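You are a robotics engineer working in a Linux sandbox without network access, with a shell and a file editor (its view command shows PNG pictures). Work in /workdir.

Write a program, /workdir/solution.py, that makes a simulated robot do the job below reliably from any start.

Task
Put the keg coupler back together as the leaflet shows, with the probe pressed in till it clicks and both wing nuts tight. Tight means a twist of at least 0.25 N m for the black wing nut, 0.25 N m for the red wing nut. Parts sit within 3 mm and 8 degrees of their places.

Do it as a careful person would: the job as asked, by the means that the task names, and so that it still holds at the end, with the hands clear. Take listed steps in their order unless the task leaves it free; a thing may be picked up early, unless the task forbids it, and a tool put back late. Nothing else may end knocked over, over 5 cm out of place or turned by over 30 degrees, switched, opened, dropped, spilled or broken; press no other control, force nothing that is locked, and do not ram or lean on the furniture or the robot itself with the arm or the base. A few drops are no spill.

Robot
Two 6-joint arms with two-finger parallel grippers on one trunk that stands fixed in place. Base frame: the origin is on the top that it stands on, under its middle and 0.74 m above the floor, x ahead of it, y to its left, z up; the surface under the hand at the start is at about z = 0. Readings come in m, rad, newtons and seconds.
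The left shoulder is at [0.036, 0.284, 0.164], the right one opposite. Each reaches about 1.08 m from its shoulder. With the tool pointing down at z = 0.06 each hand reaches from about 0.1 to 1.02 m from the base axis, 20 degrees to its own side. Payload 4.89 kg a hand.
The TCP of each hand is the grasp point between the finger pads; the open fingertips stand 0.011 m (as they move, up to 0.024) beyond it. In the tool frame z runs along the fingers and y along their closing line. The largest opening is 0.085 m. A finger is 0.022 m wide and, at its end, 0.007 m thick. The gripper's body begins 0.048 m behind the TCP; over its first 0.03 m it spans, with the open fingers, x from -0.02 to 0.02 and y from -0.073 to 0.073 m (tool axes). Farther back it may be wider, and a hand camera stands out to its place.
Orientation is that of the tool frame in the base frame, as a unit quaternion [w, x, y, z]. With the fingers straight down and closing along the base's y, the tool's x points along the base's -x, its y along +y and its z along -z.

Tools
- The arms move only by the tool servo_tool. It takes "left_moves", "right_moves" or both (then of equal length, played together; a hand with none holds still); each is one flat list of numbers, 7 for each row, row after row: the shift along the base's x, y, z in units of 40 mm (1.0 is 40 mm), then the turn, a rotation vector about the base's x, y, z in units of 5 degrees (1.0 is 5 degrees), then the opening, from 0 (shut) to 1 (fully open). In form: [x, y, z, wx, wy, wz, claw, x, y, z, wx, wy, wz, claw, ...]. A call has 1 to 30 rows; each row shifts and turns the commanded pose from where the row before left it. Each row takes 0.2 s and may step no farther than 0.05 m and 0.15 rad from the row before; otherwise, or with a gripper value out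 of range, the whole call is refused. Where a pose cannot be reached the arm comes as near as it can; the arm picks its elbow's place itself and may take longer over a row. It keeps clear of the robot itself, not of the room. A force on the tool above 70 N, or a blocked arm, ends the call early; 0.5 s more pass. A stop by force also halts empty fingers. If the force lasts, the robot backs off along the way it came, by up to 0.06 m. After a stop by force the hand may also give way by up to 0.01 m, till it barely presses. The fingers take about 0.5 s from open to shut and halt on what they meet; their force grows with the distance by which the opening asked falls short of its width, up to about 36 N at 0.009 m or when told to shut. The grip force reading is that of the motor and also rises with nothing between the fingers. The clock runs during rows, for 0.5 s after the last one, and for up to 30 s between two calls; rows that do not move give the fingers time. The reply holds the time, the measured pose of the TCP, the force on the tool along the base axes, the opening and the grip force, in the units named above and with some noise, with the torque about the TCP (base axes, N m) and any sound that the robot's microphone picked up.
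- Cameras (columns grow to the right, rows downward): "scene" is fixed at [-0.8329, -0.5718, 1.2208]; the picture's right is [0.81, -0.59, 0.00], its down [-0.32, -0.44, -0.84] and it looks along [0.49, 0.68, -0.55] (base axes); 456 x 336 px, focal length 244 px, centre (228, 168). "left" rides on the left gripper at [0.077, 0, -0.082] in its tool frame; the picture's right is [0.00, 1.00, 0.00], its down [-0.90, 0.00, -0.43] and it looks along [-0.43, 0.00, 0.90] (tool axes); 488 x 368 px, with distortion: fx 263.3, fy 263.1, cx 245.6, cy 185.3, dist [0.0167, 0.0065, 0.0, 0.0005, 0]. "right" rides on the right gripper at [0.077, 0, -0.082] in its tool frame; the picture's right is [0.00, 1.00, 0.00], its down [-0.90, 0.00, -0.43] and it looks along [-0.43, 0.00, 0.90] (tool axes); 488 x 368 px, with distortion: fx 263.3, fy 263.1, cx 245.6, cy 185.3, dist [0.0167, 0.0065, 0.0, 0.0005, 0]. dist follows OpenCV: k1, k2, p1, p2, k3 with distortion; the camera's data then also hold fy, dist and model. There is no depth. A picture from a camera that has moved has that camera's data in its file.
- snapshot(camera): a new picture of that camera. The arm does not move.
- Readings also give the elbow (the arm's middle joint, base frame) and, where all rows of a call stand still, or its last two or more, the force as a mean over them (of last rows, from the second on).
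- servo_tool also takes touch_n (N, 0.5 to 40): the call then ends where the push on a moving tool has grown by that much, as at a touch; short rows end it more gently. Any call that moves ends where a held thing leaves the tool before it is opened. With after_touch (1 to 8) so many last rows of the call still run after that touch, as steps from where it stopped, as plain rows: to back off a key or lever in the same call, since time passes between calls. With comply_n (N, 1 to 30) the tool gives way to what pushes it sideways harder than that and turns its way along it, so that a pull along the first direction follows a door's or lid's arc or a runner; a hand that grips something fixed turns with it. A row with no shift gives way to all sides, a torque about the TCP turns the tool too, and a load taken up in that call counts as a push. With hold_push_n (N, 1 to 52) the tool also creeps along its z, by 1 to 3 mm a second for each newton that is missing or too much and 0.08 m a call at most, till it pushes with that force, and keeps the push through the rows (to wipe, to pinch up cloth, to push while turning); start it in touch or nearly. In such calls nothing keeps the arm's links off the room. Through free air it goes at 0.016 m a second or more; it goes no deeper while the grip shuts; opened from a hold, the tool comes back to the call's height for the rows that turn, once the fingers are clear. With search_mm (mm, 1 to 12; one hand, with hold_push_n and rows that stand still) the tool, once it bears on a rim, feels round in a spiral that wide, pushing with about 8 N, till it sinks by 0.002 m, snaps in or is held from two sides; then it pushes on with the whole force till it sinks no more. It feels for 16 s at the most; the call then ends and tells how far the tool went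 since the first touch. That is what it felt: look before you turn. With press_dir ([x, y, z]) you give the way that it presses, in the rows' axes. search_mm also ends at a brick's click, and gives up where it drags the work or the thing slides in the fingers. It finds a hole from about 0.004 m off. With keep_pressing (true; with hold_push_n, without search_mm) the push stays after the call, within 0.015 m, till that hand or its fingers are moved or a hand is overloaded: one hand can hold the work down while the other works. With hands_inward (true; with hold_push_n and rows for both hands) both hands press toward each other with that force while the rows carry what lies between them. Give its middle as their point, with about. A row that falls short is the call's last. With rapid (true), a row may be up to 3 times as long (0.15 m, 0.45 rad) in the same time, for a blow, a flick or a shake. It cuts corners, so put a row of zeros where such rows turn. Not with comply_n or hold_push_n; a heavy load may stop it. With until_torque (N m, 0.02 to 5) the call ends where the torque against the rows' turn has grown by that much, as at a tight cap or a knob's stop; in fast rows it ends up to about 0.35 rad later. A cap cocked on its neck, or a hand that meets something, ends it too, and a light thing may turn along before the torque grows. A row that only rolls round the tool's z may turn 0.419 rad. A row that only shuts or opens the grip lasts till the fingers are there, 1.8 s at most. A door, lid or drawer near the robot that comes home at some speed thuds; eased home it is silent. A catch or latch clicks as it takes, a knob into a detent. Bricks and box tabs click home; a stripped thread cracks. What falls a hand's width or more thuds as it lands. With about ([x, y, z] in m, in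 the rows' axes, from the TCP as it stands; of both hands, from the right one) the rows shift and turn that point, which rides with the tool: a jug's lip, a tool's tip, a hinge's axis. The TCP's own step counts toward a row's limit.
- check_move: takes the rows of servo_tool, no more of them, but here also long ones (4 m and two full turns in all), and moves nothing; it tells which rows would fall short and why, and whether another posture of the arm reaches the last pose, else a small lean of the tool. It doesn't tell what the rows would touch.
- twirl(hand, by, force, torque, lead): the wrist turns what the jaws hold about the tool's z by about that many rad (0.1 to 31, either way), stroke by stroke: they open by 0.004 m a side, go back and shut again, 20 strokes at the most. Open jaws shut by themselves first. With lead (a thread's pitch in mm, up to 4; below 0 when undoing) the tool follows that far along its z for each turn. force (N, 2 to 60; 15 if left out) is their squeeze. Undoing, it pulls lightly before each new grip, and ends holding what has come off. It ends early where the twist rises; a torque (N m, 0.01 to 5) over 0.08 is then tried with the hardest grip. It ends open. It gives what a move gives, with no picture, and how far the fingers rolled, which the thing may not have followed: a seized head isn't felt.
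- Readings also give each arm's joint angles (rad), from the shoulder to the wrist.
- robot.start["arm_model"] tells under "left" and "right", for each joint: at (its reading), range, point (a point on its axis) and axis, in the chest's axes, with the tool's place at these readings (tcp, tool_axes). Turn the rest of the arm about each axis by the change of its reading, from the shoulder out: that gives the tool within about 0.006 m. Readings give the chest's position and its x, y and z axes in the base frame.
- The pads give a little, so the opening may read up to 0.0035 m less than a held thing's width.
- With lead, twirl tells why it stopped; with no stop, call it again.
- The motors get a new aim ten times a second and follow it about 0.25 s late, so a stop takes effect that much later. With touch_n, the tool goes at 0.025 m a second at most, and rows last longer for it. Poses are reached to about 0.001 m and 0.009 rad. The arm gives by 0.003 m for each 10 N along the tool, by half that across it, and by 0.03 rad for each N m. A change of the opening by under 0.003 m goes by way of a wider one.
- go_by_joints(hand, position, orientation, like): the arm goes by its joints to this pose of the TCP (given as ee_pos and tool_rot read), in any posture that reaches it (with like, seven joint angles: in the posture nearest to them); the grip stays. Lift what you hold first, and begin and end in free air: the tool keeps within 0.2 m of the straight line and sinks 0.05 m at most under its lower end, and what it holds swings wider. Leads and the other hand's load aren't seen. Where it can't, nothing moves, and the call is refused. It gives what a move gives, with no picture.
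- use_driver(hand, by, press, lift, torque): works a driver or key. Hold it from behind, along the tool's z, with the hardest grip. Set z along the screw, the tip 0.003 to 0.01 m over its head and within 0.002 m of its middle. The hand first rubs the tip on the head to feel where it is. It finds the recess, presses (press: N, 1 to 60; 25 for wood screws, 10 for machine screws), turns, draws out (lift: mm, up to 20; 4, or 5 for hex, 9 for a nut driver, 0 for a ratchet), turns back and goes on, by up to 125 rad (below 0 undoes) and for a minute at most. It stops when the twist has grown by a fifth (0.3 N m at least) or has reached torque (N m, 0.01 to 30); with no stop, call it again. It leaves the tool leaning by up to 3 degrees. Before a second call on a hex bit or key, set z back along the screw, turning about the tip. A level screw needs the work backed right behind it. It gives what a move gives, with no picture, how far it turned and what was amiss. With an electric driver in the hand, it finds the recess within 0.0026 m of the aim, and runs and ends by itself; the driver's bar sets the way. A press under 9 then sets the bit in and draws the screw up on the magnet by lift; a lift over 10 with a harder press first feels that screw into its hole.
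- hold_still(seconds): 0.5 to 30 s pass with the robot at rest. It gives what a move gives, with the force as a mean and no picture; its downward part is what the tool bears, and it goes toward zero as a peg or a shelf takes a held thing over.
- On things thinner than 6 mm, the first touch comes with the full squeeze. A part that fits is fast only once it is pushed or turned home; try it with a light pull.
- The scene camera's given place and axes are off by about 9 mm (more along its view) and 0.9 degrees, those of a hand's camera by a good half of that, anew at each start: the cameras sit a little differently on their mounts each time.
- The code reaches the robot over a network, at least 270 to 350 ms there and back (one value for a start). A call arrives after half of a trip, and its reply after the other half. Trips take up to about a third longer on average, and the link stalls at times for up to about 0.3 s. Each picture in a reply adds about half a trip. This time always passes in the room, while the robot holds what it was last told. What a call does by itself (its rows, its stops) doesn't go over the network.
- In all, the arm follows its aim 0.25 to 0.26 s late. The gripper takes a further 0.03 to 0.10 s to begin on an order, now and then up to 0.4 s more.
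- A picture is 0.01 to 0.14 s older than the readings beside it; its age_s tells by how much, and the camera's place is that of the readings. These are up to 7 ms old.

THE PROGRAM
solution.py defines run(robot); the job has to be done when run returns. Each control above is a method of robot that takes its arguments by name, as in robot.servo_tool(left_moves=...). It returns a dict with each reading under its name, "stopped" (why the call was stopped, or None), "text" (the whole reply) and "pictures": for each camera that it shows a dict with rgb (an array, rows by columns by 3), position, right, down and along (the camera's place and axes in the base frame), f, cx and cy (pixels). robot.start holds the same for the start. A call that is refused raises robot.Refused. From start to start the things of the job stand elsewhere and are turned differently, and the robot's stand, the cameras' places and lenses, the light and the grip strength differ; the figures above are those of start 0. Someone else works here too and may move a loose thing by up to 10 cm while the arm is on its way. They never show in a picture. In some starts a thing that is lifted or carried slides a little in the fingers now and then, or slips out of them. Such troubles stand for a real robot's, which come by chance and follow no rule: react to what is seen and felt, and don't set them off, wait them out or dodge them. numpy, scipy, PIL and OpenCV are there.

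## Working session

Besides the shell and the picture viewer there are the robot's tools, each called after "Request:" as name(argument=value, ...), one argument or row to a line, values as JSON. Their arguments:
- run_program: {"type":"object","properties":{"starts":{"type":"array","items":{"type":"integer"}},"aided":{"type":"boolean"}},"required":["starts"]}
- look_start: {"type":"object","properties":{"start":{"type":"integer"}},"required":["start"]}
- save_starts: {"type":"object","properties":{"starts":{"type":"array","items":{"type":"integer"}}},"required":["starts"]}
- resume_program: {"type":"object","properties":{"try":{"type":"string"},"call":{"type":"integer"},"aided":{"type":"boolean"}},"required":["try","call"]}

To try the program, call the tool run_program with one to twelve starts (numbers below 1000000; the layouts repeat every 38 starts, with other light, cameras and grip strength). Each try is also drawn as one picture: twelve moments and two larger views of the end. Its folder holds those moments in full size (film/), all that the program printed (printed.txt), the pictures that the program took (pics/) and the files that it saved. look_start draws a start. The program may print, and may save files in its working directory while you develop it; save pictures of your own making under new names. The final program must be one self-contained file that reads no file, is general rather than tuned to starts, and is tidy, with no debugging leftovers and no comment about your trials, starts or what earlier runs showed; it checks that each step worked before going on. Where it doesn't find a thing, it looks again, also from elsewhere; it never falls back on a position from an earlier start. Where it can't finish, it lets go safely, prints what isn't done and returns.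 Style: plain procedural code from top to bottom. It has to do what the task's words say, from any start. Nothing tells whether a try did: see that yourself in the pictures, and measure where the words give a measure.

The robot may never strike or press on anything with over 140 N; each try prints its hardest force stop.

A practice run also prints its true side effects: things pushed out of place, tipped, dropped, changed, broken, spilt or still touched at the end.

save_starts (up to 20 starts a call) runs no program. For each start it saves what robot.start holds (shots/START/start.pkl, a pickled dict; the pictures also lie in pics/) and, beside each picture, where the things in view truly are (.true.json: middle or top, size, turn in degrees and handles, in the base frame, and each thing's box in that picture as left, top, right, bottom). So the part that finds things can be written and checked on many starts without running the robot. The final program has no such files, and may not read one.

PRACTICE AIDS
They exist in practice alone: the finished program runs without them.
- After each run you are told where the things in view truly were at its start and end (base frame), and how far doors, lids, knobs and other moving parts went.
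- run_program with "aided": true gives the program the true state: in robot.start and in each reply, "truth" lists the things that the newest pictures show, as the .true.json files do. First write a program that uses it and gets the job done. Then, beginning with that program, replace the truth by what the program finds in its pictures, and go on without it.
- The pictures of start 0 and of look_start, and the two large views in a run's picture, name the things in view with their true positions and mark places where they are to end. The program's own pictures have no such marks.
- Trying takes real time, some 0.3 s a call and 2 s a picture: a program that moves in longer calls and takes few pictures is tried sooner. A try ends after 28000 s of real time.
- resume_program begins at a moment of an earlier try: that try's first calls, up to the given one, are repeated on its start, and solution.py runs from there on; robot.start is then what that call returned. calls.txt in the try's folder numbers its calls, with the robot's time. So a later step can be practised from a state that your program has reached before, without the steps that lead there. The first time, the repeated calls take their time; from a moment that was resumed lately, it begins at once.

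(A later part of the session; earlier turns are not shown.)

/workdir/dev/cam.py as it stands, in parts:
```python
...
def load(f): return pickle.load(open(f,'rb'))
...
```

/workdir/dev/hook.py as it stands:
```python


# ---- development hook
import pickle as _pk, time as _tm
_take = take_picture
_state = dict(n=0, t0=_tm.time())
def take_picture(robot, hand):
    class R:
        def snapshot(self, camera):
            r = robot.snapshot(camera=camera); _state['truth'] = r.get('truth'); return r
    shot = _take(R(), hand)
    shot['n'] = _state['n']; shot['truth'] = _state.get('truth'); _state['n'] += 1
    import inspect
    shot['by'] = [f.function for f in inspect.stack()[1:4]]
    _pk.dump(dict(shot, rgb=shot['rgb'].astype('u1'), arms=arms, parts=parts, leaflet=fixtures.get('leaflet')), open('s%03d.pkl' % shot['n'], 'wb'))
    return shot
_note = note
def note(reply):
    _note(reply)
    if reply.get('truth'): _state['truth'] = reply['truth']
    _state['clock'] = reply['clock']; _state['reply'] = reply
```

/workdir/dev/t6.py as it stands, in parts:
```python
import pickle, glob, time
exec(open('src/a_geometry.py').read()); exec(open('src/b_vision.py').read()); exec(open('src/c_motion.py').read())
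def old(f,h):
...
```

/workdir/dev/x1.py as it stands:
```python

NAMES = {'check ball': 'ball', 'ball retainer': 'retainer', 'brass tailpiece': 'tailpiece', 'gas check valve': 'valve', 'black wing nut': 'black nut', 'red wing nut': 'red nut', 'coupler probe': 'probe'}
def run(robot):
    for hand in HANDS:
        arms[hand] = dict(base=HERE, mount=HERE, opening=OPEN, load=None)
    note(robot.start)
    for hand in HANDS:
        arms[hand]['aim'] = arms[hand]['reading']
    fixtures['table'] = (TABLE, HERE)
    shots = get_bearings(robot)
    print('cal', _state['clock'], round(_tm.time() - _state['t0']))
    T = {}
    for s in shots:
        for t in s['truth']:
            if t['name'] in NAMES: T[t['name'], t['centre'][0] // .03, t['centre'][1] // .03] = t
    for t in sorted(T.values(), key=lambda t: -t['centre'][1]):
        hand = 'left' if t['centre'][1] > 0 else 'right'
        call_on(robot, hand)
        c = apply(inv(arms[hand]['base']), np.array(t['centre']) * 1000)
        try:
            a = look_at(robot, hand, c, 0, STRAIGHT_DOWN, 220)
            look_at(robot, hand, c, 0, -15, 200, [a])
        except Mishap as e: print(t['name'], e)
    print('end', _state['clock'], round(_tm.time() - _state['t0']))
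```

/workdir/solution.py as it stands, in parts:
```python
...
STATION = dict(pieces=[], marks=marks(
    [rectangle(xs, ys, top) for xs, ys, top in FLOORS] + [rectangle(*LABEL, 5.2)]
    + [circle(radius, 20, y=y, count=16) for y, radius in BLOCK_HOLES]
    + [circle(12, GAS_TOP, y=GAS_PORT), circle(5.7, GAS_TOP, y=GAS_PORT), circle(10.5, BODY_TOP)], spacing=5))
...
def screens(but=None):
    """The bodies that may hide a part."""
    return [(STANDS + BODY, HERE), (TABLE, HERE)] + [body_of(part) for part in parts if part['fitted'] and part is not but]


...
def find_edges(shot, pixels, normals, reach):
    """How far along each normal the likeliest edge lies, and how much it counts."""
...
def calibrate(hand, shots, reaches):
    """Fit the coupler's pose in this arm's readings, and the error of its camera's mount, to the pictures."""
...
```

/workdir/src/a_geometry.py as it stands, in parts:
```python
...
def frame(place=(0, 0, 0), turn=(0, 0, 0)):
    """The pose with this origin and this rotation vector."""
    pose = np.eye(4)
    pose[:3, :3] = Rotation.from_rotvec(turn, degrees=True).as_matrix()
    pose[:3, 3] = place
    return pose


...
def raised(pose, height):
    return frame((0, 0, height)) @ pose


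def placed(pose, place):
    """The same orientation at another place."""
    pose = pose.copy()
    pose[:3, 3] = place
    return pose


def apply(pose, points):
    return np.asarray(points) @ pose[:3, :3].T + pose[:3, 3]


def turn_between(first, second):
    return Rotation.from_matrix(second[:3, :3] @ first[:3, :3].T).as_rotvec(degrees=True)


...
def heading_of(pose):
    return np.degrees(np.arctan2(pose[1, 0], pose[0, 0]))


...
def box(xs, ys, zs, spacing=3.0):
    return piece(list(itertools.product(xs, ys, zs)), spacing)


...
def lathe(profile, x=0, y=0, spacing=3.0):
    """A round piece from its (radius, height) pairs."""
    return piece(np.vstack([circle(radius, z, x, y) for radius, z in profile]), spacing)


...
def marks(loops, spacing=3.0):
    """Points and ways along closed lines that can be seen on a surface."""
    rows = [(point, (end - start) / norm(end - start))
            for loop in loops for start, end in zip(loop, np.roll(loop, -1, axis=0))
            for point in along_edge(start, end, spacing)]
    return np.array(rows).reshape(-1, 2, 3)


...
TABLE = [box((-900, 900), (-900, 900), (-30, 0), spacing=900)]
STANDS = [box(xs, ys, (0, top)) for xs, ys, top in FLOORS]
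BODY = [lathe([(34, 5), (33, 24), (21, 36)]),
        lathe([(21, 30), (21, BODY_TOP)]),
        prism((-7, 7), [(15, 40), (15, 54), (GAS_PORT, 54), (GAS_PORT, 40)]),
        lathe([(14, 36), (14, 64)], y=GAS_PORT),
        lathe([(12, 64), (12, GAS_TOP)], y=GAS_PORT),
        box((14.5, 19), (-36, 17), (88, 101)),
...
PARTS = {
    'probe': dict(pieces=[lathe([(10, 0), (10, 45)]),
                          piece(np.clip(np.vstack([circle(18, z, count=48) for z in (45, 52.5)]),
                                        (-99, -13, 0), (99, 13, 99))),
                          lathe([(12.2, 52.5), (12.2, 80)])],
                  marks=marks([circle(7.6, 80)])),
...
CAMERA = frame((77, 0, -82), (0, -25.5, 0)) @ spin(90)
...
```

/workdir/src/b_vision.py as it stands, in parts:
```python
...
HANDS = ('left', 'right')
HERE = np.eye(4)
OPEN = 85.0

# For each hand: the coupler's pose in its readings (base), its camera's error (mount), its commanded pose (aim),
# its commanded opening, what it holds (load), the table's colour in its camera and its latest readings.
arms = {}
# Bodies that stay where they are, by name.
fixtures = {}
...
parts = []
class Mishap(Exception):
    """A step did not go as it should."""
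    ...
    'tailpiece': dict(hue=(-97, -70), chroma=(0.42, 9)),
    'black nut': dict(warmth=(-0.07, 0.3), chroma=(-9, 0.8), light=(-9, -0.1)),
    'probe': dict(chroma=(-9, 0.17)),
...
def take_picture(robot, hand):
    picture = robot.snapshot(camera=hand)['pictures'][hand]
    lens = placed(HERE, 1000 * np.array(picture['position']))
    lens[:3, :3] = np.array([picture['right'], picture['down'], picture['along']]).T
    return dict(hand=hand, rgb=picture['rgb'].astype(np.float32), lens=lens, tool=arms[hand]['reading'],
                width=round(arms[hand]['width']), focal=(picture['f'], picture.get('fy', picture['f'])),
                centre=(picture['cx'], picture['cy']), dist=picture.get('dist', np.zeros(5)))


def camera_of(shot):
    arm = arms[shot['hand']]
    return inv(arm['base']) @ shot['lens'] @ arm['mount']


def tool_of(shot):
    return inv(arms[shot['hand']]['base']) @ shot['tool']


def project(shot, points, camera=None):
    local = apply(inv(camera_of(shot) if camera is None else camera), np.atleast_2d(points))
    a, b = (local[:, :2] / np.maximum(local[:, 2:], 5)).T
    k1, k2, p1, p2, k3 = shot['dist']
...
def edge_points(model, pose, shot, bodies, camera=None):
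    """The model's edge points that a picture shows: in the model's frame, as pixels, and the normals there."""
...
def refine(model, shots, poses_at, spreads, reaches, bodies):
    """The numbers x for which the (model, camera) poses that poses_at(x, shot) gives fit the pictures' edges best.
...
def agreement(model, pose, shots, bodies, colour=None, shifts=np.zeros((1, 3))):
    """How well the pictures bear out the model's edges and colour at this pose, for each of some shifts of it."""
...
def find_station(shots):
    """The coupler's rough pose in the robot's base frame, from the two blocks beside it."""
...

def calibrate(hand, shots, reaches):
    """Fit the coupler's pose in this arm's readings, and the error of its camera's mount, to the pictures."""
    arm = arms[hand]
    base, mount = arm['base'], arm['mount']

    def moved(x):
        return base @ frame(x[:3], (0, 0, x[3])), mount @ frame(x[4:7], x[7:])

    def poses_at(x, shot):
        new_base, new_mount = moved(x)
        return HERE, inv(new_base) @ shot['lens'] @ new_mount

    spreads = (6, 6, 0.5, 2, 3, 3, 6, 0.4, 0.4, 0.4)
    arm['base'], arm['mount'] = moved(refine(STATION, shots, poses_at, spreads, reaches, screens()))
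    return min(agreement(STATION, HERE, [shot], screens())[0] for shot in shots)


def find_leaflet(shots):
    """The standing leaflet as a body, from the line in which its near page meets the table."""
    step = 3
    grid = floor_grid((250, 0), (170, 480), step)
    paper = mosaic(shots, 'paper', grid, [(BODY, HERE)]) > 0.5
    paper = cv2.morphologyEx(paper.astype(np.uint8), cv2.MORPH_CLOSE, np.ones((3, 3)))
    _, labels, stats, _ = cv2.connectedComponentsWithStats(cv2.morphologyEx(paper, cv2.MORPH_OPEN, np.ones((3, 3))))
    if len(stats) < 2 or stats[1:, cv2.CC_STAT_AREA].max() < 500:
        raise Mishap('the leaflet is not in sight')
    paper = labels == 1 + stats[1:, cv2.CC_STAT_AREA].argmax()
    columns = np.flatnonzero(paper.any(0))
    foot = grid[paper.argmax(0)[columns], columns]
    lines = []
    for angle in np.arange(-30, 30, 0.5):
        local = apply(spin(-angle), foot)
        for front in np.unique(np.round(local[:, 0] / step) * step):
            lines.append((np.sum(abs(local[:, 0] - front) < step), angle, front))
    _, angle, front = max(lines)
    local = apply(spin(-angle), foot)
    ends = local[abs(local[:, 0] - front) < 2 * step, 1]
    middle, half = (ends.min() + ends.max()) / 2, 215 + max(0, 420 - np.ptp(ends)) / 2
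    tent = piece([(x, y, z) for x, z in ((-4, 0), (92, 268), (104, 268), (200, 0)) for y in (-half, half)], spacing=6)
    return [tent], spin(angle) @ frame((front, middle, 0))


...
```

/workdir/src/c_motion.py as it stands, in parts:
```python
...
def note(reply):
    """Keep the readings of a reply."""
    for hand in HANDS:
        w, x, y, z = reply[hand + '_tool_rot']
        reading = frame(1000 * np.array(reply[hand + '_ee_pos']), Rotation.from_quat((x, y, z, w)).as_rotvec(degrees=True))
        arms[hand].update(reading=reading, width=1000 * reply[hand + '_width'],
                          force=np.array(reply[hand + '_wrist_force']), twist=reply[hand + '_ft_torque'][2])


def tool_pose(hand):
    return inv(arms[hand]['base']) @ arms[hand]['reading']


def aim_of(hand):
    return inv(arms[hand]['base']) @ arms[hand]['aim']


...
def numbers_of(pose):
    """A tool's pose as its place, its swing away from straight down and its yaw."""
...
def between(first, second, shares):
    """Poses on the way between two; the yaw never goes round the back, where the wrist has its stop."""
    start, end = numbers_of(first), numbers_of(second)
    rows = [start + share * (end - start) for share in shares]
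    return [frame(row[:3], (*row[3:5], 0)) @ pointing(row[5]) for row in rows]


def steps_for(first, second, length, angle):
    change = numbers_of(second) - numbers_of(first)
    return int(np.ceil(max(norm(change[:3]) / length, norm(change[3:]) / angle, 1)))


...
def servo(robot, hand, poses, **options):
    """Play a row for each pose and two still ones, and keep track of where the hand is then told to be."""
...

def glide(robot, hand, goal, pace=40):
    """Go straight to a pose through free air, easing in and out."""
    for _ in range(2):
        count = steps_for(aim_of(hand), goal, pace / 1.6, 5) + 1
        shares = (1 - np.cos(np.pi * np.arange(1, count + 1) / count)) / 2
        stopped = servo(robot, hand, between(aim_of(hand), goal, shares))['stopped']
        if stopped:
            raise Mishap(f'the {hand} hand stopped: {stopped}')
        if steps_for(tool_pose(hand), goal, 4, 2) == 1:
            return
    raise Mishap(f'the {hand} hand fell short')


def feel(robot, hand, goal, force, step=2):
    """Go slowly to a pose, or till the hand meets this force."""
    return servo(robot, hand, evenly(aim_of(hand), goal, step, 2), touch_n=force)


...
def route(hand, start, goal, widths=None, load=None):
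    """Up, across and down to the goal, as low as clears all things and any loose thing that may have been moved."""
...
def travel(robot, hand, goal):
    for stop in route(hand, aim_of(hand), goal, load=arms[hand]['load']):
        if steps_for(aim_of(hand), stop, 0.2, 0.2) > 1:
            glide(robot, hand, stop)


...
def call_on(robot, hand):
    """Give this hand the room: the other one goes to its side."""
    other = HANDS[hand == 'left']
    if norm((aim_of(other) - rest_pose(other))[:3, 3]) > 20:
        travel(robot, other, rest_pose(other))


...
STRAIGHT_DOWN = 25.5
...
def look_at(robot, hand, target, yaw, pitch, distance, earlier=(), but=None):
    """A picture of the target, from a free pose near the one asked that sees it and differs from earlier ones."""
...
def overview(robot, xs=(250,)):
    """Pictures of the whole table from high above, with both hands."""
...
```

Request:
run_program(
  starts=[6,8],
  aided=true,
)

```text
start 6: the program ran to its end; ended at 237 s after 151 calls; force stops 0; side effects: none; picture: runs/017_start6/film.png
truly, at the start (base frame, m): black wing nut middle [0.176, 0.039, 0.012], turned 135.0 degrees; red wing nut middle [0.108, -0.059, 0.012], turned -180.0 degrees; leaflet middle [0.508, 0.134, 0.133], turned -97.0 degrees; spirit level middle [0.8, 0.05, 0.046], turned 90.0 degrees
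truly, at the end (base frame, m): check ball middle [0.247, -0.141, 0.026], turned -144.0 degrees; ball retainer middle [0.342, -0.012, 0.008], turned -93.0 degrees; brass tailpiece middle [0.172, -0.132, 0.018], turned 51.0 degrees; coupler probe middle [0.315, -0.153, 0.04], turned 45.0 degrees; black wing nut middle [0.176, 0.039, 0.012], turned 135.0 degrees; red wing nut middle [0.108, -0.059, 0.012], turned -180.0 degrees; leaflet middle [0.508, 0.134, 0.133], turned -97.0 degrees
right 0.6040146331281423
left 0.5324768077299148
cal 116.6 112
end 236.3 239

start 8: the program ran to its end; ended at 266 s after 150 calls; force stops 0; side effects: none; picture: runs/017_start8/film.png
truly, at the start (base frame, m): leaflet middle [0.517, 0.101, 0.133], turned -93.0 degrees; spirit level middle [0.8, 0.0, 0.046], turned 90.0 degrees
truly, at the end (base frame, m): check ball middle [0.234, -0.283, 0.006], turned -135.0 degrees; brass tailpiece middle [0.344, -0.213, 0.018], turned -8.0 degrees; brass tailpiece middle [0.32, 0.22, 0.008], turned 76.0 degrees; black wing nut middle [0.349, -0.131, 0.012], turned 120.0 degrees; red wing nut middle [0.339, 0.001, 0.012], turned -12.0 degrees
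right 0.6100854165957471
left 0.5596533443754568
cal 137.9 126
end 265.3 264
```

```bash
cd /workdir; cat > dev/lib.py <<'E'
import pickle, glob, time, sys, json
import numpy as np
np.set_printoptions(suppress=True, linewidth=200)
for _f in sorted(glob.glob('src/[a-z]_*.py')): exec(open(_f).read())
NAMES = {'check ball': 'ball', 'ball retainer': 'retainer', 'brass tailpiece': 'tailpiece', 'gas check valve': 'valve', 'black wing nut': 'black nut', 'red wing nut': 'red nut', 'coupler probe': 'probe'}
def shots_of(d):
    S=[pickle.load(open(f,'rb')) for f in sorted(glob.glob(d+'/s???.pkl'))]
    for s in S: s['rgb']=s['rgb'].astype('f')
    restore(S[-1]); return S
def restore(s):
    arms.update(s['arms']); parts[:]=s['parts']
    fixtures.update(table=(TABLE,HERE),station=(STANDS+BODY,HERE),leaflet=s['leaflet'],post=([lathe([(48, 0), (48, 500)], spacing=10)], inv(arms['left']['base'])))
def overlay(shot,items,centre=None,half=50,sc=3,text=''):
    im=cv2.resize(shot['rgb'][:,:,::-1],None,fx=sc,fy=sc,interpolation=cv2.INTER_CUBIC).clip(0,255); im=(255*(im/255.)**.75).astype('u1')
    for model,pose in items:
        for u,v in (edge_points(model,pose,shot,[(STANDS+BODY,HERE)])[1]+.5)*sc-.5:
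            if 0<=v<im.shape[0]-1 and 0<=u<im.shape[1]-1: im[int(round(v)),int(round(u))]=(0,255,255) if model is not PARTS['tailpiece'] and model is not PARTS['valve'] else (255,255,0)
    if centre is not None:
        u,v=np.clip(project(shot,centre)[0].round().astype(int),0,(487,367)); im=cv2.copyMakeBorder(im,*[half*sc]*4,0)[v*sc:(v+2*half)*sc,u*sc:(u+2*half)*sc]
    im=im[::-1,::-1].copy(); cv2.putText(im,text,(2,10),0,.35,(255,255,255)); return im
def sheet(ims,cols,out='v/a.png'):
    ims=list(ims)
    while len(ims)%cols: ims.append(0*ims[0])
    cv2.imwrite(out,np.vstack([np.hstack(ims[i:i+cols]) for i in range(0,len(ims),cols)]))
E
cat > dev/t7.py <<'E'
exec(open('dev/lib.py').read())
S=shots_of('runs/017_start6')
for h in HANDS:
    print(h,arms[h]['base'][:3,3].round(2),heading_of(arms[h]['base']).round(2),arms[h]['mount'][:3,3].round(2),turn_between(HERE,arms[h]['mount']).round(2))
    for x in S[:22]:
        if x['hand']==h:
            C=inv(x['tool'])@x['lens']; E=x['lens']@inv(CAMERA); print(x['n'],numbers_of(x['tool']).round(),C[:3,3].round(2),turn_between(CAMERA,C).round(2),'|',(E-x['tool'])[:3,3].round(2),turn_between(x['tool'],E).round(2))
E
python3 dev/t7.py
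```

```text
left [266.07  39.88  -1.02] -0.02 [-0.06  0.26 -1.31] [-0.86  0.3  -0.09]
0 [284. 300. 323.   0.  26.  -0.] [ 76.2    0.09 -81.29] [ 0.07 -0.05 -0.05] | [ 0.52  0.06 -0.95] [-0.04 -0.05  0.08]
1 [284.  80. 323.   0.  26.  -0.] [ 75.97  -0.11 -81.29] [ 0.09 -0.04 -0.06] | [ 0.69 -0.15 -1.06] [-0.05 -0.04  0.09]
10 [210.  -8. 208.  -0.   0.   0.] [ 76.06   0.05 -81.05] [ 0.05  0.05 -0.02] | [ 0.86  0.02 -1.02] [-0.05  0.05  0.02]
11 [227. -10. 191.  -0.  -0.  30.] [ 76.15  -0.4  -81.02] [0.04 0.04 0.03] | [ 0.93 -0.04 -1.03] [-0.06  0.01 -0.03]
12 [231. -39. 173.   0.  -0.  -0.] [ 75.88  -0.28 -80.91] [ 0.11  0.01 -0.02] | [ 1.11 -0.41 -1.11] [-0.11  0.01  0.02]
13 [244.  40. 145.   0.  -0.   0.] [ 76.2   0.1 -81. ] [ 0.05 -0.01 -0.02] | [ 0.82  0.05 -0.98] [-0.05 -0.01  0.02]
14 [193.  99. 158.  -0. -15.   0.] [ 76.01  -0.14 -80.62] [ 0.    0.05 -0.01] | [ 1.26 -0.13 -1.16] [-0.01  0.05  0.01]
15 [193.  99. 158.  -0. -15.   0.] [ 76.01  -0.14 -80.62] [ 0.01  0.05 -0.01] | [ 1.26 -0.14 -1.16] [-0.01  0.05  0.01]
16 [282. 340. 131.  -0.  25.   0.] [ 76.14  -0.08 -81.52] [ 0.06 -0.02  0.  ] | [ 0.61 -0.17 -0.79] [-0.06 -0.02  0.02]
17 [223. 296. 130.  13.  -7.  60.] [ 76.3   -0.58 -80.96] [ 0.06  0.07 -0.1 ] | [ 0.89  0.5  -0.94] [-0.1  -0.04  0.08]
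18 [150. 170. 124.  -0.  25.  -0.] [ 75.68  -0.2  -81.39] [ 0.06  0.06 -0.06] | [ 0.81 -0.2  -1.16] [-0.02  0.06  0.08]
19 [ 66. 170. 123.   0. -15.  -0.] [ 76.15   0.38 -81.07] [ 0.12  0.11 -0.12] | [ 0.95  0.37 -0.86] [-0.15  0.11  0.09]
20 [210.  39. 125.   0.  26.  -0.] [ 75.77   0.09 -81.31] [ 0.05 -0.04 -0.05] | [ 0.88  0.09 -1.13] [-0.03 -0.04  0.07]
21 [150.  83. 124. -13.  -7. -60.] [ 76.73   1.23 -81.13] [0.11 0.02 0.03] | [ 1.13  0.11 -0.8 ] [-0.03  0.09 -0.06]
right [265.07  40.94  -0.04] 0.07 [-4.35  4.25  6.41] [-0.04 -0.24 -0.77]
2 [ 284. -300.  323.    0.   26.    0.] [ 76.78   0.8  -81.12] [ 0.11 -0.03 -0.04] | [-0.13  0.7  -0.87] [-0.08 -0.03  0.09]
3 [284. -80. 323.   0.  26.   0.] [ 76.96   0.9  -81.26] [ 0.1  -0.   -0.05] | [-0.28  0.82 -0.69] [-0.07 -0.    0.09]
4 [208.  -5. 208.   0.   0.   0.] [ 77.     0.88 -81.3 ] [ 0.08  0.03 -0.04] | [-0.04  0.82 -0.74] [-0.08  0.03  0.05]
5 [226.  37. 191.  -0.  -0. -30.] [ 77.4    0.76 -81.  ] [ 0.01 -0.02  0.  ] | [ 0.05  0.82 -0.98] [-0.02 -0.02 -0.  ]
6 [235. -22. 173.  -0.   0. -30.] [ 77.53   0.76 -81.09] [ 0.05 -0.01 -0.01] | [-0.1   0.86 -0.9 ] [-0.05  0.02  0.01]
7 [243.  41. 146.  -0.  -0.   0.] [ 77.     0.83 -81.3 ] [ 0.04  0.02 -0.06] | [-0.03  0.85 -0.73] [-0.04  0.02  0.06]
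8 [192. 101. 159.   0. -15.  -0.] [ 77.05   1.28 -81.3 ] [ 0.02  0.07 -0.01] | [ 0.06  1.26 -0.81] [-0.02  0.07  0.  ]
9 [328.  64. 158.   7.  13. 150.] [ 76.24  -1.03 -81.12] [-0.09  0.06 -0.06] | [-0.37  1.16 -0.76] [-0.09 -0.02  0.08]
```

```bash
cd /workdir; stat -c '%y %n' runs/017_start{6,8}/{s000.pkl,s031.pkl} solution.py; sed -n '1,60p' runs/017_start6/calls.txt | awk '{printf "%s %s|", $2, substr($4,1,2)}'; cat > dev/t7.py <<'E'
exec(open('dev/lib.py').read())
for d in ('runs/017_start6','runs/017_start8'):
  for mode in (0,1):
    S=shots_of(d)[:16]
    if mode:
        for x in S: x['lens']=x['tool']@CAMERA
    for h in HANDS:
        sh=[x for x in S if x['hand']==h]
        for k in range(3): f=calibrate(h,sh,(3,2,1.5))
        r=[]
        for x in sh:
            _,uv,n=edge_points(STATION,HERE,x,screens()); o,w=find_edges(x,uv,n,1.5); r.append(np.median(abs(o[w>.5])))
        print(mode,h,arms[h]['base'][:3,3].round(2),heading_of(arms[h]['base']).round(2),arms[h]['mount'][:3,3].round(2),turn_between(HERE,arms[h]['mount']).round(2),np.round(r,2),np.mean(r).round(3))
E
python3 dev/t7.py
```

```text
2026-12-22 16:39:06.225655739 +0000 runs/017_start6/s000.pkl
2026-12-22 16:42:50.416193763 +0000 runs/017_start6/s031.pkl
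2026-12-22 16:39:04.542543586 +0000 runs/017_start8/s000.pkl
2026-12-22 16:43:14.129801231 +0000 runs/017_start8/s031.pkl
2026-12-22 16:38:25.663998442 +0000 solution.py
1.5 se|3.9 se|8.7 se|10.7 se|11.0 ch|14.8 se|17.0 se|17.3 sn|17.8 ch|21.0 se|21.3 sn|23.1 se|27.5 se|29.1 se|29.4 ch|32.0 se|33.6 se|33.9 sn|34.4 ch|37.6 se|37.9 sn|39.4 ch|42.0 se|44.5 se|44.7 sn|45.5 ch|48.2 se|49.8 se|50.0 sn|50.6 ch|52.7 se|54.3 se|54.6 sn|55.4 ch|58.0 se|59.8 se|60.1 sn|60.9 ch|62.5 se|64.8 se|65.1 sn|66.0 ch|72.8 se|74.4 se|74.7 sn|78.0 se|84.8 se|86.4 se|88.0 se|88.3 ch|93.5 se|96.0 se|96.2 sn|97.1 ch|99.7 se|101.3 se|101.6 sn|102.3 ch|104.9 se|106.5 se|0 left [266.06  39.87  -1.05] -0.02 [-0.07  0.22 -1.29] [-0.87  0.3  -0.09] [0.31 0.17 0.18 0.14 0.16 0.15 0.23 0.23] 0.194
0 right [265.07  40.94  -0.08] 0.06 [-4.35  4.21  6.45] [-0.05 -0.24 -0.77] [0.17 0.19 0.15 0.13 0.16 0.2  0.17 0.25] 0.177
1 left [264.95  40.19  -0.32] -0.02 [ 0.29 -0.26 -1.05] [-0.9   0.25 -0.12] [0.3  0.2  0.15 0.15 0.34 0.18 0.21 0.22] 0.22
1 right [265.22  40.15   0.39] -0.01 [-3.8   4.29  6.81] [ 0.   -0.35 -0.76] [0.16 0.18 0.21 0.16 0.16 0.18 0.26 0.27] 0.198
0 left [264.53  -9.23  -0.76] -0.02 [-5.03  1.97 -8.46] [-0.18  0.63 -0.35] [0.24 0.23 0.19 0.3  0.17 0.14 0.3  0.21] 0.223
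0 right [264.33 -10.81  -0.67] -0.01 [-0.57  0.75 -1.34] [-0.83  0.02  0.53] [0.13 0.15 0.19 0.16 0.11 0.22 0.17 0.42] 0.193
1 left [265.15  -9.96  -0.21] 0.03 [-4.65  2.09 -7.97] [-0.15  0.53 -0.47] [0.23 0.2  0.23 0.24 0.17 0.17 0.33 0.18] 0.222
1 right [265.38  -9.84   0.64] 0.05 [-0.05  1.01 -1.73] [-0.85 -0.1   0.42] [0.13 0.17 0.16 0.14 0.17 0.16 0.18 0.36] 0.184
```

```bash
cd /workdir
python3 - <<'E'
s=open('src/b_vision.py').read()
s=s.replace("""# For each hand: the coupler's pose in its readings (base), its camera's error (mount), its commanded pose (aim),
# its commanded opening, what it holds (load), the table's colour in its camera and its latest readings.
arms = {}
""","""# The coupler's pose in the robot's base frame.
coupler = np.eye(4)
# For each hand: its camera's pose on it (mount), its commanded pose in the base frame (aim), its commanded opening,
# what it holds (load), the table's colour in its camera and its latest readings.
arms = {}
""")
s=s.replace("""    lens = placed(HERE, 1000 * np.array(picture['position']))
    lens[:3, :3] = np.array([picture['right'], picture['down'], picture['along']]).T
    return dict(hand=hand, rgb=picture['rgb'].astype(np.float32), lens=lens, tool=arms[hand]['reading'],""","""    return dict(hand=hand, rgb=picture['rgb'].astype(np.float32), reading=arms[hand]['reading'],""")
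s=s.replace("""def camera_of(shot):
    arm = arms[shot['hand']]
    return inv(arm['base']) @ shot['lens'] @ arm['mount']


def tool_of(shot):
    return inv(arms[shot['hand']]['base']) @ shot['tool']
""","""def tool_of(shot):
    return inv(coupler) @ shot['reading']


def camera_of(shot):
    return tool_of(shot) @ arms[shot['hand']]['mount']
""")
a=s.index('def calibrate('); b=s.index('def find_leaflet')
s=s[:a]+'''def calibrate(shots, reaches):
    """Fit the coupler's pose and both cameras' mounts to the pictures; gives how well the worst picture agrees."""
    def station_at(x):
        return coupler @ frame(x[:3], (0, 0, x[3]))

    def mount_at(x, hand):
        error = x[4:10] if hand == 'left' else x[10:]
        return arms[hand]['mount'] @ frame(error[:3], error[3:])

    x = refine(STATION, shots, lambda x, shot: (HERE, inv(station_at(x)) @ shot['reading'] @ mount_at(x, shot['hand'])),
               (5, 5, 0.1, 2) + (3, 3, 6, 0.4, 0.4, 0.4) * 2, reaches, screens())
    coupler[:] = station_at(x)
    for hand in HANDS:
        arms[hand]['mount'] = mount_at(x, hand)
    return min(agreement(STATION, HERE, [shot], screens())[0] for shot in shots)


'''+s[b:]
open('src/b_vision.py','w').write(s)

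s=open('src/c_motion.py').read()
s=s.replace("inv(arms[hand]['base'])","inv(coupler)").replace("arm['base']","coupler")
a=s.index('def glide('); b=s.index('def feel(')
s=s[:a]+'''def eased(first, second, pace):
    """Poses from one to the other that gather speed and slow down."""
    count = steps_for(first, second, pace, 8)
    speeds = np.convolve(np.ones(count), (0.4, 0.4, 0.2))
    return between(first, second, np.cumsum(speeds) / count)


def glide(robot, hand, *stops, pace=48):
    """Go through free air by these poses."""
    for _ in range(2):
        poses = [pose for leg in zip((aim_of(hand), *stops), stops) if steps_for(*leg, 0.1, 0.1) > 1
                 for pose in eased(*leg, pace)]
        stopped = poses and servo(robot, hand, poses)['stopped']
        if stopped:
            raise Mishap(f'the {hand} hand stopped: {stopped}')
        if steps_for(tool_pose(hand), stops[-1], 4, 2) == 1:
            return
        stops = stops[-1:]
    raise Mishap(f'the {hand} hand fell short')


'''+s[b:]
s=s.replace("""    for stop in route(hand, aim_of(hand), goal, load=arms[hand]['load']):
        if steps_for(aim_of(hand), stop, 0.2, 0.2) > 1:
            glide(robot, hand, stop)
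""","""    load = arms[hand]['load']
    glide(robot, hand, *route(hand, aim_of(hand), goal, load=load), pace=30 if load else 48)
""")
a=s.index('    for hand in HANDS:\n        glide(robot, hand, raised'); 
s=s[:a]+'''    note(robot.start)
    for hand in HANDS:
        arms[hand].update(aim=arms[hand]['reading'], mount=CAMERA, opening=OPEN, load=None)
        glide(robot, hand, raised(aim_of(hand), max(0, 380 - aim_of(hand)[2, 3])))
    fixtures['table'] = (TABLE, HERE)
    shots = overview(robot)
    for hand in HANDS:
        pixels = np.vstack([shot['rgb'][20:230, 60:-60].reshape(-1, 3) for shot in shots if shot['hand'] == hand])
        arms[hand]['table'] = np.median(pixels, axis=0)
    coupler[:] = find_station(shots)
    calibrate(shots, (8, 6, 4, 3, 2, 2))
    fixtures.update(station=(STANDS + BODY, HERE), leaflet=find_leaflet(shots),
                    post=([lathe([(48, 0), (48, 500)], spacing=10)], inv(coupler)))
    for hand, side in (('right', -1), ('left', 1)):
        call_on(robot, hand)
        for y, yaw, pitch, distance in ((-60, 60 * side, STRAIGHT_DOWN, 200), (0, 0, STRAIGHT_DOWN, 170),
                                        (0, 0, -5, 150), (40, -70 * side, 5, 170)):
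            shots.append(look_at(robot, hand, (0, y, 105), yaw, pitch, distance))
            calibrate(shots, (8, 5, 3, 2))
    fit = calibrate(shots, (2, 1.5, 1.5))
    print(fit, coupler[:3, 3])
    return shots
'''
open('src/c_motion.py','w').write(s)
s=open('src/b_vision.py').read().replace("arms = {}","arms = {hand: {} for hand in HANDS}"); open('src/b_vision.py','w').write(s)
s=open('dev/hook.py').read().replace("arms=arms,","arms=arms, coupler=coupler,"); open('dev/hook.py','w').write(s)
s=open('dev/lib.py').read().replace("arms.update(s['arms']);","arms.update(s['arms']); coupler[:]=s['coupler'];").replace("inv(arms['left']['base'])","inv(coupler)"); open('dev/lib.py','w').write(s)
s=open('dev/x1.py').read(); a=s.index("    for hand in HANDS:"); b=s.index("    shots = get_b"); s=(s[:a]+s[b:]).replace("arms[hand]['base']","coupler"); open('dev/x1.py','w').write(s)
E
cat src/a_geometry.py src/b_vision.py src/c_motion.py dev/hook.py dev/x1.py > solution.py; python3 -m py_compile solution.py
```

```text
(no output)
```

Request:
run_program(
  starts=[0,3,5,6,8,9,11,13,14,17,18,19],
  aided=true,
)

```text
start 0: the program crashed; ended at 27 s after 16 calls; force stops 0; side effects: none; picture: runs/018_start0/film.png
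truly, at the start (base frame, m): ball retainer middle [0.381, 0.077, 0.008], turned 91.0 degrees; black wing nut middle [0.443, -0.158, 0.012], turned 160.0 degrees; leaflet middle [0.583, 0.161, 0.133], turned -95.0 degrees
truly, at the end (base frame, m): check ball middle [0.18, -0.114, 0.006], turned -154.0 degrees; ball retainer middle [0.381, 0.077, 0.008], turned 91.0 degrees; brass tailpiece middle [0.268, 0.015, 0.023], turned 31.0 degrees; gas check valve middle [0.168, 0.257, 0.011], turned 72.0 degrees; brass tailpiece middle [0.355, 0.24, 0.018], turned -172.0 degrees; coupler probe middle [0.224, -0.261, 0.04], turned 153.0 degrees; black wing nut middle [0.443, -0.158, 0.012], turned 160.0 degrees; red wing nut middle [0.19, 0.141, 0.012], turned -30.0 degrees; leaflet middle [0.583, 0.161, 0.133], turned -95.0 degrees
Traceback (most recent call last):
  File "solution.py", line 894, in run
    shots = get_bearings(robot)
  File "solution.py", line 859, in get_bearings
    fixtures.update(station=(STANDS + BODY, HERE), leaflet=find_leaflet(shots),
                                                           ~~~~~~~~~~~~^^^^^^^
  File "solution.py", line 535, in find_leaflet
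    raise Mishap('the leaflet is not in sight')
<run_path>.Mishap: the leaflet is not in sight

start 3: the program crashed; ended at 26 s after 15 calls; force stops 0; side effects: none; picture: runs/018_start3/film.png
truly, at the start (base frame, m): red wing nut middle [0.402, 0.052, 0.012], turned -45.0 degrees; leaflet middle [0.582, -0.043, 0.133], turned -97.0 degrees; spirit level middle [0.85, 0.0, 0.046], turned 90.0 degrees
truly, at the end (base frame, m): check ball middle [0.382, -0.098, 0.006], turned 161.0 degrees; ball retainer middle [0.247, -0.299, 0.008], turned 161.0 degrees; brass tailpiece middle [0.278, -0.171, 0.018], turned -14.0 degrees; gas check valve middle [0.201, 0.06, 0.011], turned -97.0 degrees; brass tailpiece middle [0.183, 0.21, 0.018], turned -99.0 degrees; coupler probe middle [0.123, -0.157, 0.04], turned -110.0 degrees; black wing nut middle [0.175, -0.065, 0.012], turned 142.0 degrees; red wing nut middle [0.402, 0.052, 0.012], turned -45.0 degrees; leaflet middle [0.582, -0.043, 0.133], turned -97.0 degrees
Traceback (most recent call last):
  File "solution.py", line 894, in run
    shots = get_bearings(robot)
  File "solution.py", line 859, in get_bearings
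    fixtures.update(station=(STANDS + BODY, HERE), leaflet=find_leaflet(shots),
                                                           ~~~~~~~~~~~~^^^^^^^
  File "solution.py", line 535, in find_leaflet
    raise Mishap('the leaflet is not in sight')
<run_path>.Mishap: the leaflet is not in sight

start 5: the program crashed; ended at 29 s after 17 calls; force stops 0; side effects: none; picture: runs/018_start5/film.png
truly, at the start (base frame, m): coupler probe middle [0.413, -0.255, 0.04], turned -101.0 degrees; red wing nut middle [0.406, 0.012, 0.012], turned 146.0 degrees; leaflet middle [0.592, 0.02, 0.133], turned -98.0 degrees; spirit level middle [0.85, 0.0, 0.046], turned 90.0 degrees
truly, at the end (base frame, m): check ball middle [0.263, -0.344, 0.006], turned 8.0 degrees; ball retainer middle [0.366, -0.169, 0.008], turned 121.0 degrees; brass tailpiece middle [0.351, -0.359, 0.018], turned 178.0 degrees; gas check valve middle [0.338, 0.059, 0.016], turned -44.0 degrees; brass tailpiece middle [0.311, 0.124, 0.018], turned -106.0 degrees; coupler probe middle [0.413, -0.255, 0.04], turned -101.0 degrees; black wing nut middle [0.173, -0.033, 0.012], turned -125.0 degrees; red wing nut middle [0.406, 0.012, 0.012], turned 146.0 degrees; leaflet middle [0.592, 0.02, 0.133], turned -98.0 degrees
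Traceback (most recent call last):
  File "solution.py", line 894, in run
    shots = get_bearings(robot)
  File "solution.py", line 859, in get_bearings
    fixtures.update(station=(STANDS + BODY, HERE), leaflet=find_leaflet(shots),
                                                           ~~~~~~~~~~~~^^^^^^^
  File "solution.py", line 535, in find_leaflet
    raise Mishap('the leaflet is not in sight')
<run_path>.Mishap: the leaflet is not in sight

start 6: the program ran to its end; ended at 152 s after 98 calls; force stops 0; side effects: none; picture: runs/018_start6/film.png
truly, at the start (base frame, m): black wing nut middle [0.176, 0.039, 0.012], turned 135.0 degrees; red wing nut middle [0.108, -0.059, 0.012], turned -180.0 degrees; leaflet middle [0.508, 0.134, 0.133], turned -97.0 degrees; spirit level middle [0.8, 0.05, 0.046], turned 90.0 degrees
truly, at the end (base frame, m): check ball middle [0.247, -0.141, 0.026], turned -144.0 degrees; ball retainer middle [0.342, -0.012, 0.008], turned -93.0 degrees; brass tailpiece middle [0.172, -0.132, 0.018], turned 51.0 degrees; coupler probe middle [0.315, -0.153, 0.04], turned 45.0 degrees; black wing nut middle [0.176, 0.039, 0.012], turned 135.0 degrees; red wing nut middle [0.108, -0.059, 0.012], turned -180.0 degrees; leaflet middle [0.508, 0.134, 0.133], turned -97.0 degrees
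0.5292983878472558 [ 2.65220695e+02  4.02218771e+01 -1.25696401e-01]
cal 69.9 83
end 151.0 161

start 8: the program ran to its end; ended at 160 s after 91 calls; force stops 0; side effects: none; picture: runs/018_start8/film.png
truly, at the start (base frame, m): leaflet middle [0.517, 0.101, 0.133], turned -93.0 degrees; spirit level middle [0.8, 0.0, 0.046], turned 90.0 degrees
truly, at the end (base frame, m): check ball middle [0.234, -0.283, 0.006], turned -135.0 degrees; brass tailpiece middle [0.344, -0.213, 0.018], turned -8.0 degrees; brass tailpiece middle [0.32, 0.22, 0.008], turned 76.0 degrees; black wing nut middle [0.349, -0.131, 0.012], turned 120.0 degrees; red wing nut middle [0.339, 0.001, 0.012], turned -12.0 degrees
0.5566624504882025 [ 2.65206157e+02 -9.80599026e+00 -1.59778205e-02]
cal 74.8 87
end 159.2 166

start 9: the program ran to its end; ended at 144 s after 85 calls; force stops 0; side effects: none; picture: runs/018_start9/film.png
truly, at the start (base frame, m): coupler probe middle [0.404, -0.31, 0.04], turned 140.0 degrees; black wing nut middle [0.307, 0.129, 0.012], turned -77.0 degrees; leaflet middle [0.48, 0.083, 0.133], turned -98.0 degrees; spirit level middle [0.75, 0.05, 0.046], turned 90.0 degrees
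truly, at the end (base frame, m): ball retainer middle [0.1, 0.018, 0.008], turned 30.0 degrees; brass tailpiece middle [0.276, -0.03, 0.018], turned 8.0 degrees; gas check valve middle [0.062, 0.069, 0.011], turned -77.0 degrees; brass tailpiece middle [0.139, 0.009, 0.018], turned 80.0 degrees; coupler probe middle [0.404, -0.31, 0.04], turned 140.0 degrees; black wing nut middle [0.307, 0.129, 0.012], turned -77.0 degrees; red wing nut middle [0.137, 0.211, 0.012], turned -9.0 degrees; leaflet middle [0.48, 0.083, 0.133], turned -98.0 degrees
0.6437940349245992 [215.06304639  40.27455518  -0.42126014]
cal 73.1 69
gas check valve no way is free for the left hand
ball retainer no way is free for the left hand
end 143.4 138

start 11: the program ran to its end; ended at 154 s after 87 calls; force stops 0; side effects: none; picture: runs/018_start11/film.png
truly, at the start (base frame, m): ball retainer middle [0.321, -0.164, 0.008], turned -81.0 degrees; gas check valve middle [0.348, 0.199, 0.011], turned 95.0 degrees; coupler probe middle [0.068, -0.099, 0.04], turned 68.0 degrees; black wing nut middle [0.382, -0.119, 0.012], turned 129.0 degrees; red wing nut middle [0.13, 0.103, 0.012], turned -141.0 degrees; leaflet middle [0.552, 0.086, 0.133], turned -93.0 degrees
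truly, at the end (base frame, m): ball retainer middle [0.321, -0.164, 0.008], turned -81.0 degrees; brass tailpiece middle [0.264, -0.318, 0.018], turned -117.0 degrees; gas check valve middle [0.348, 0.199, 0.011], turned 95.0 degrees; brass tailpiece middle [0.298, 0.23, 0.018], turned 125.0 degrees; coupler probe middle [0.068, -0.099, 0.04], turned 68.0 degrees; black wing nut middle [0.382, -0.119, 0.012], turned 129.0 degrees; red wing nut middle [0.13, 0.103, 0.012], turned -141.0 degrees
0.6188628774911186 [265.34116897  90.04259403  -0.44736533]
cal 74.6 79
coupler probe no way is free for the right hand
end 152.9 150

start 13: the program ran to its end; ended at 159 s after 95 calls; force stops 0; side effects: none; picture: runs/018_start13/film.png
truly, at the start (base frame, m): brass tailpiece middle [0.392, -0.355, 0.018], turned -136.0 degrees; brass tailpiece middle [0.252, -0.085, 0.018], turned 7.0 degrees; coupler probe middle [0.242, -0.322, 0.04], turned -88.0 degrees; black wing nut middle [0.056, -0.129, 0.012], turned 25.0 degrees; red wing nut middle [0.318, 0.265, 0.012], turned -176.0 degrees; leaflet middle [0.559, -0.18, 0.133], turned -99.0 degrees
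truly, at the end (base frame, m): brass tailpiece middle [0.392, -0.355, 0.018], turned -136.0 degrees; coupler probe middle [0.242, -0.322, 0.04], turned -88.0 degrees; black wing nut middle [0.056, -0.129, 0.012], turned 25.0 degrees; red wing nut middle [0.318, 0.265, 0.012], turned -176.0 degrees; leaflet middle [0.559, -0.18, 0.133], turned -99.0 degrees
0.5112460199557717 [ 3.15206176e+02 -5.96537558e+01 -2.28714112e-01]
cal 75.6 79
end 158.4 154

start 14: the program ran to its end; ended at 148 s after 89 calls; force stops 0; side effects: none; picture: runs/018_start14/film.png
truly, at the start (base frame, m): brass tailpiece middle [0.409, -0.108, 0.018], turned -160.0 degrees; leaflet middle [0.584, -0.038, 0.133], turned -97.0 degrees; spirit level middle [0.85, 0.05, 0.046], turned 90.0 degrees
truly, at the end (base frame, m): check ball middle [0.208, -0.151, 0.006], turned 76.0 degrees; ball retainer middle [0.259, -0.166, 0.008], turned -152.0 degrees; brass tailpiece middle [0.409, -0.108, 0.018], turned -160.0 degrees; brass tailpiece middle [0.276, -0.08, 0.018], turned -138.0 degrees; coupler probe middle [0.162, -0.225, 0.04], turned -25.0 degrees; black wing nut middle [0.214, -0.051, 0.012], turned 129.0 degrees; red wing nut middle [0.031, 0.106, 0.012], turned -144.0 degrees
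0.49207141377372793 [315.10779064  40.19209595  -0.35678407]
cal 73.2 68
red wing nut no way is free for the left hand
end 147.1 139

start 17: the program ran to its end; ended at 139 s after 86 calls; force stops 0; side effects: none; picture: runs/018_start17/film.png
truly, at the start (base frame, m): ball retainer middle [0.413, -0.065, 0.008], turned 100.0 degrees; gas check valve middle [0.385, -0.062, 0.007], turned -127.0 degrees; black wing nut middle [0.423, -0.32, 0.012], turned -148.0 degrees; leaflet middle [0.592, -0.005, 0.133], turned -87.0 degrees
truly, at the end (base frame, m): check ball middle [0.22, -0.124, 0.006], turned 44.0 degrees; brass tailpiece middle [0.133, -0.144, 0.018], turned -16.0 degrees; coupler probe middle [0.076, -0.068, 0.04], turned -57.0 degrees; black wing nut middle [0.423, -0.32, 0.012], turned -148.0 degrees; red wing nut middle [0.19, 0.119, 0.012], turned 60.0 degrees; leaflet middle [0.592, -0.005, 0.133], turned -87.0 degrees
0.5406325377600115 [ 3.15212891e+02 -5.97272633e+01 -2.38667717e-01]
cal 69.0 82
coupler probe no way is free for the right hand
end 138.3 150

start 18: the program crashed; ended at 28 s after 16 calls; force stops 0; side effects: none; picture: runs/018_start18/film.png
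truly, at the start (base frame, m): coupler probe middle [0.431, -0.038, 0.04], turned 155.0 degrees; leaflet middle [0.589, 0.012, 0.133], turned -84.0 degrees; spirit level middle [0.85, 0.05, 0.046], turned 90.0 degrees
truly, at the end (base frame, m): check ball middle [0.355, -0.157, 0.006], turned 16.0 degrees; ball retainer middle [0.391, 0.015, 0.008], turned 56.0 degrees; brass tailpiece middle [0.379, -0.248, 0.018], turned -136.0 degrees; gas check valve middle [0.151, 0.185, 0.011], turned 171.0 degrees; brass tailpiece middle [0.233, -0.017, 0.008], turned 92.0 degrees; coupler probe middle [0.431, -0.038, 0.04], turned 155.0 degrees; black wing nut middle [0.113, -0.074, 0.012], turned -82.0 degrees; red wing nut middle [0.161, 0.006, 0.012], turned 53.0 degrees; leaflet middle [0.589, 0.012, 0.133], turned -84.0 degrees
Traceback (most recent call last):
  File "solution.py", line 894, in run
    shots = get_bearings(robot)
  File "solution.py", line 859, in get_bearings
    fixtures.update(station=(STANDS + BODY, HERE), leaflet=find_leaflet(shots),
                                                           ~~~~~~~~~~~~^^^^^^^
  File "solution.py", line 535, in find_leaflet
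    raise Mishap('the leaflet is not in sight')
<run_path>.Mishap: the leaflet is not in sight

start 19: the program ran to its end; ended at 160 s after 96 calls; force stops 0; side effects: none; picture: runs/018_start19/film.png
truly, at the start (base frame, m): coupler probe middle [0.317, -0.014, 0.04], turned 97.0 degrees; leaflet middle [0.53, 0.113, 0.133], turned -85.0 degrees; spirit level middle [0.8, 0.1, 0.046], turned 90.0 degrees
truly, at the end (base frame, m): check ball middle [0.08, 0.111, 0.006], turned 11.0 degrees; ball retainer middle [0.237, -0.034, 0.008], turned -3.0 degrees; brass tailpiece middle [0.176, -0.27, 0.018], turned -34.0 degrees; gas check valve middle [0.216, 0.096, 0.016], turned 123.0 degrees; brass tailpiece middle [0.143, 0.044, 0.018], turned 160.0 degrees; coupler probe middle [0.317, -0.014, 0.04], turned 97.0 degrees; black wing nut middle [0.159, -0.02, 0.012], turned 138.0 degrees
0.5995012557675222 [265.15312467  90.04716321  -0.47538727]
cal 75.0 71
end 159.0 149
```

```bash
cd /workdir; cat > dev/t7.py <<'E'
exec(open('dev/lib.py').read())
S=shots_of('runs/018_start13'); ims=[]
post=dict(pieces=[lathe([(48,0),(48,100)]),box((-25,25),(-25,25),(100,400))],marks=marks([]))
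for x in S:
    uv=project(x,apply(inv(coupler),(0,0,60)))[0]
    if 30<uv[0]<450 and 20<uv[1]<340: ims.append(overlay(x,[(post,inv(coupler))],sc=1,text=str(x['n'])))
print(len(ims)); sc=cv2.resize(cv2.imread('start0/pics/000_scene.png')[90:300,200:400],(488,368),interpolation=cv2.INTER_CUBIC)
sheet(ims[:7]+[sc],4)
E
python3 dev/t7.py
```

```text
1
```

View /workdir/v/a.png

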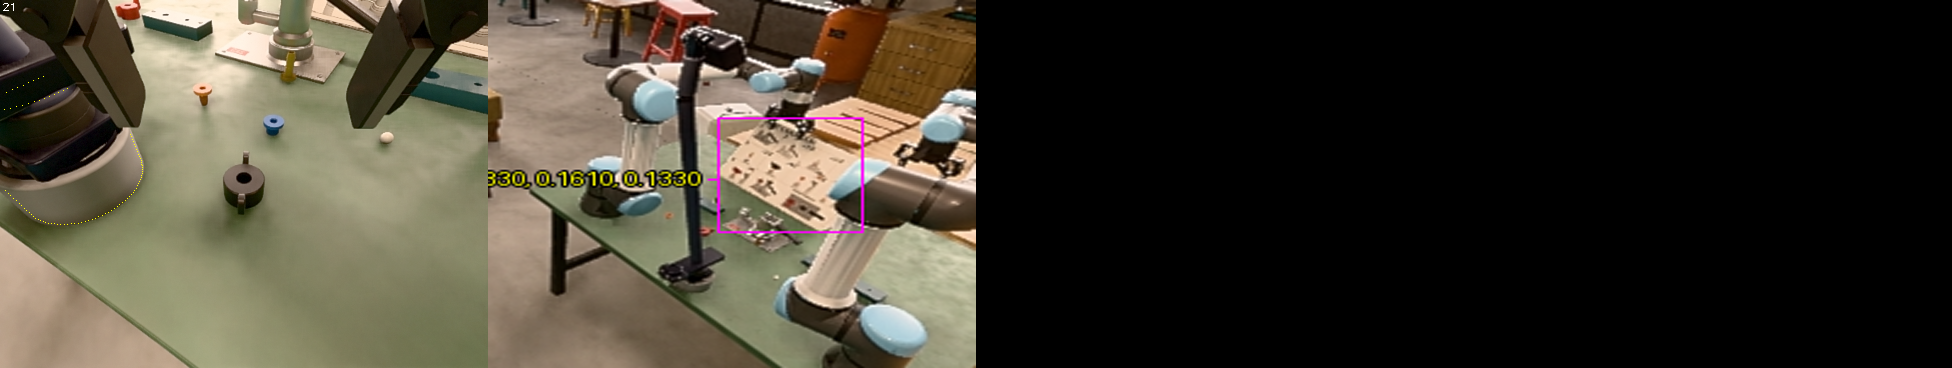

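```bash
cd /workdir; cat > dev/t7.py <<'E'
exec(open('dev/lib.py').read())
ims=[]
post=dict(pieces=[lathe([(48,0),(48,40)]),box((-70,62),(-34,34),(40,110)),lathe([(18,100),(18,600)],x=-20)],marks=marks([]))
S=shots_of('runs/018_start9')
def old(f,h):
    p=pickle.load(open(f,'rb')); q=p['rot']; tool=frame(1000*np.array(p['tcp']),Rotation.from_quat([*q[1:],q[0]]).as_rotvec(degrees=True))
    return dict(hand=h,rgb=p['rgb'].astype('f'),reading=tool,width=85,focal=(p['f'],p['fy']),centre=(p['cx'],p['cy']),dist=p['dist'])
for k in range(4): ims.append(overlay(old(f'runs/004_start9/ov{k}.pkl',HANDS[k//2]),[(post,inv(coupler))],apply(inv(coupler),(20,0,40)),60,3))
S=shots_of('runs/018_start13'); ims.append(overlay(S[21],[(post,inv(coupler))],apply(inv(coupler),(0,0,70)),180,1))
sheet(ims,5)
E
python3 dev/t7.py
```

```text
(no output)
```

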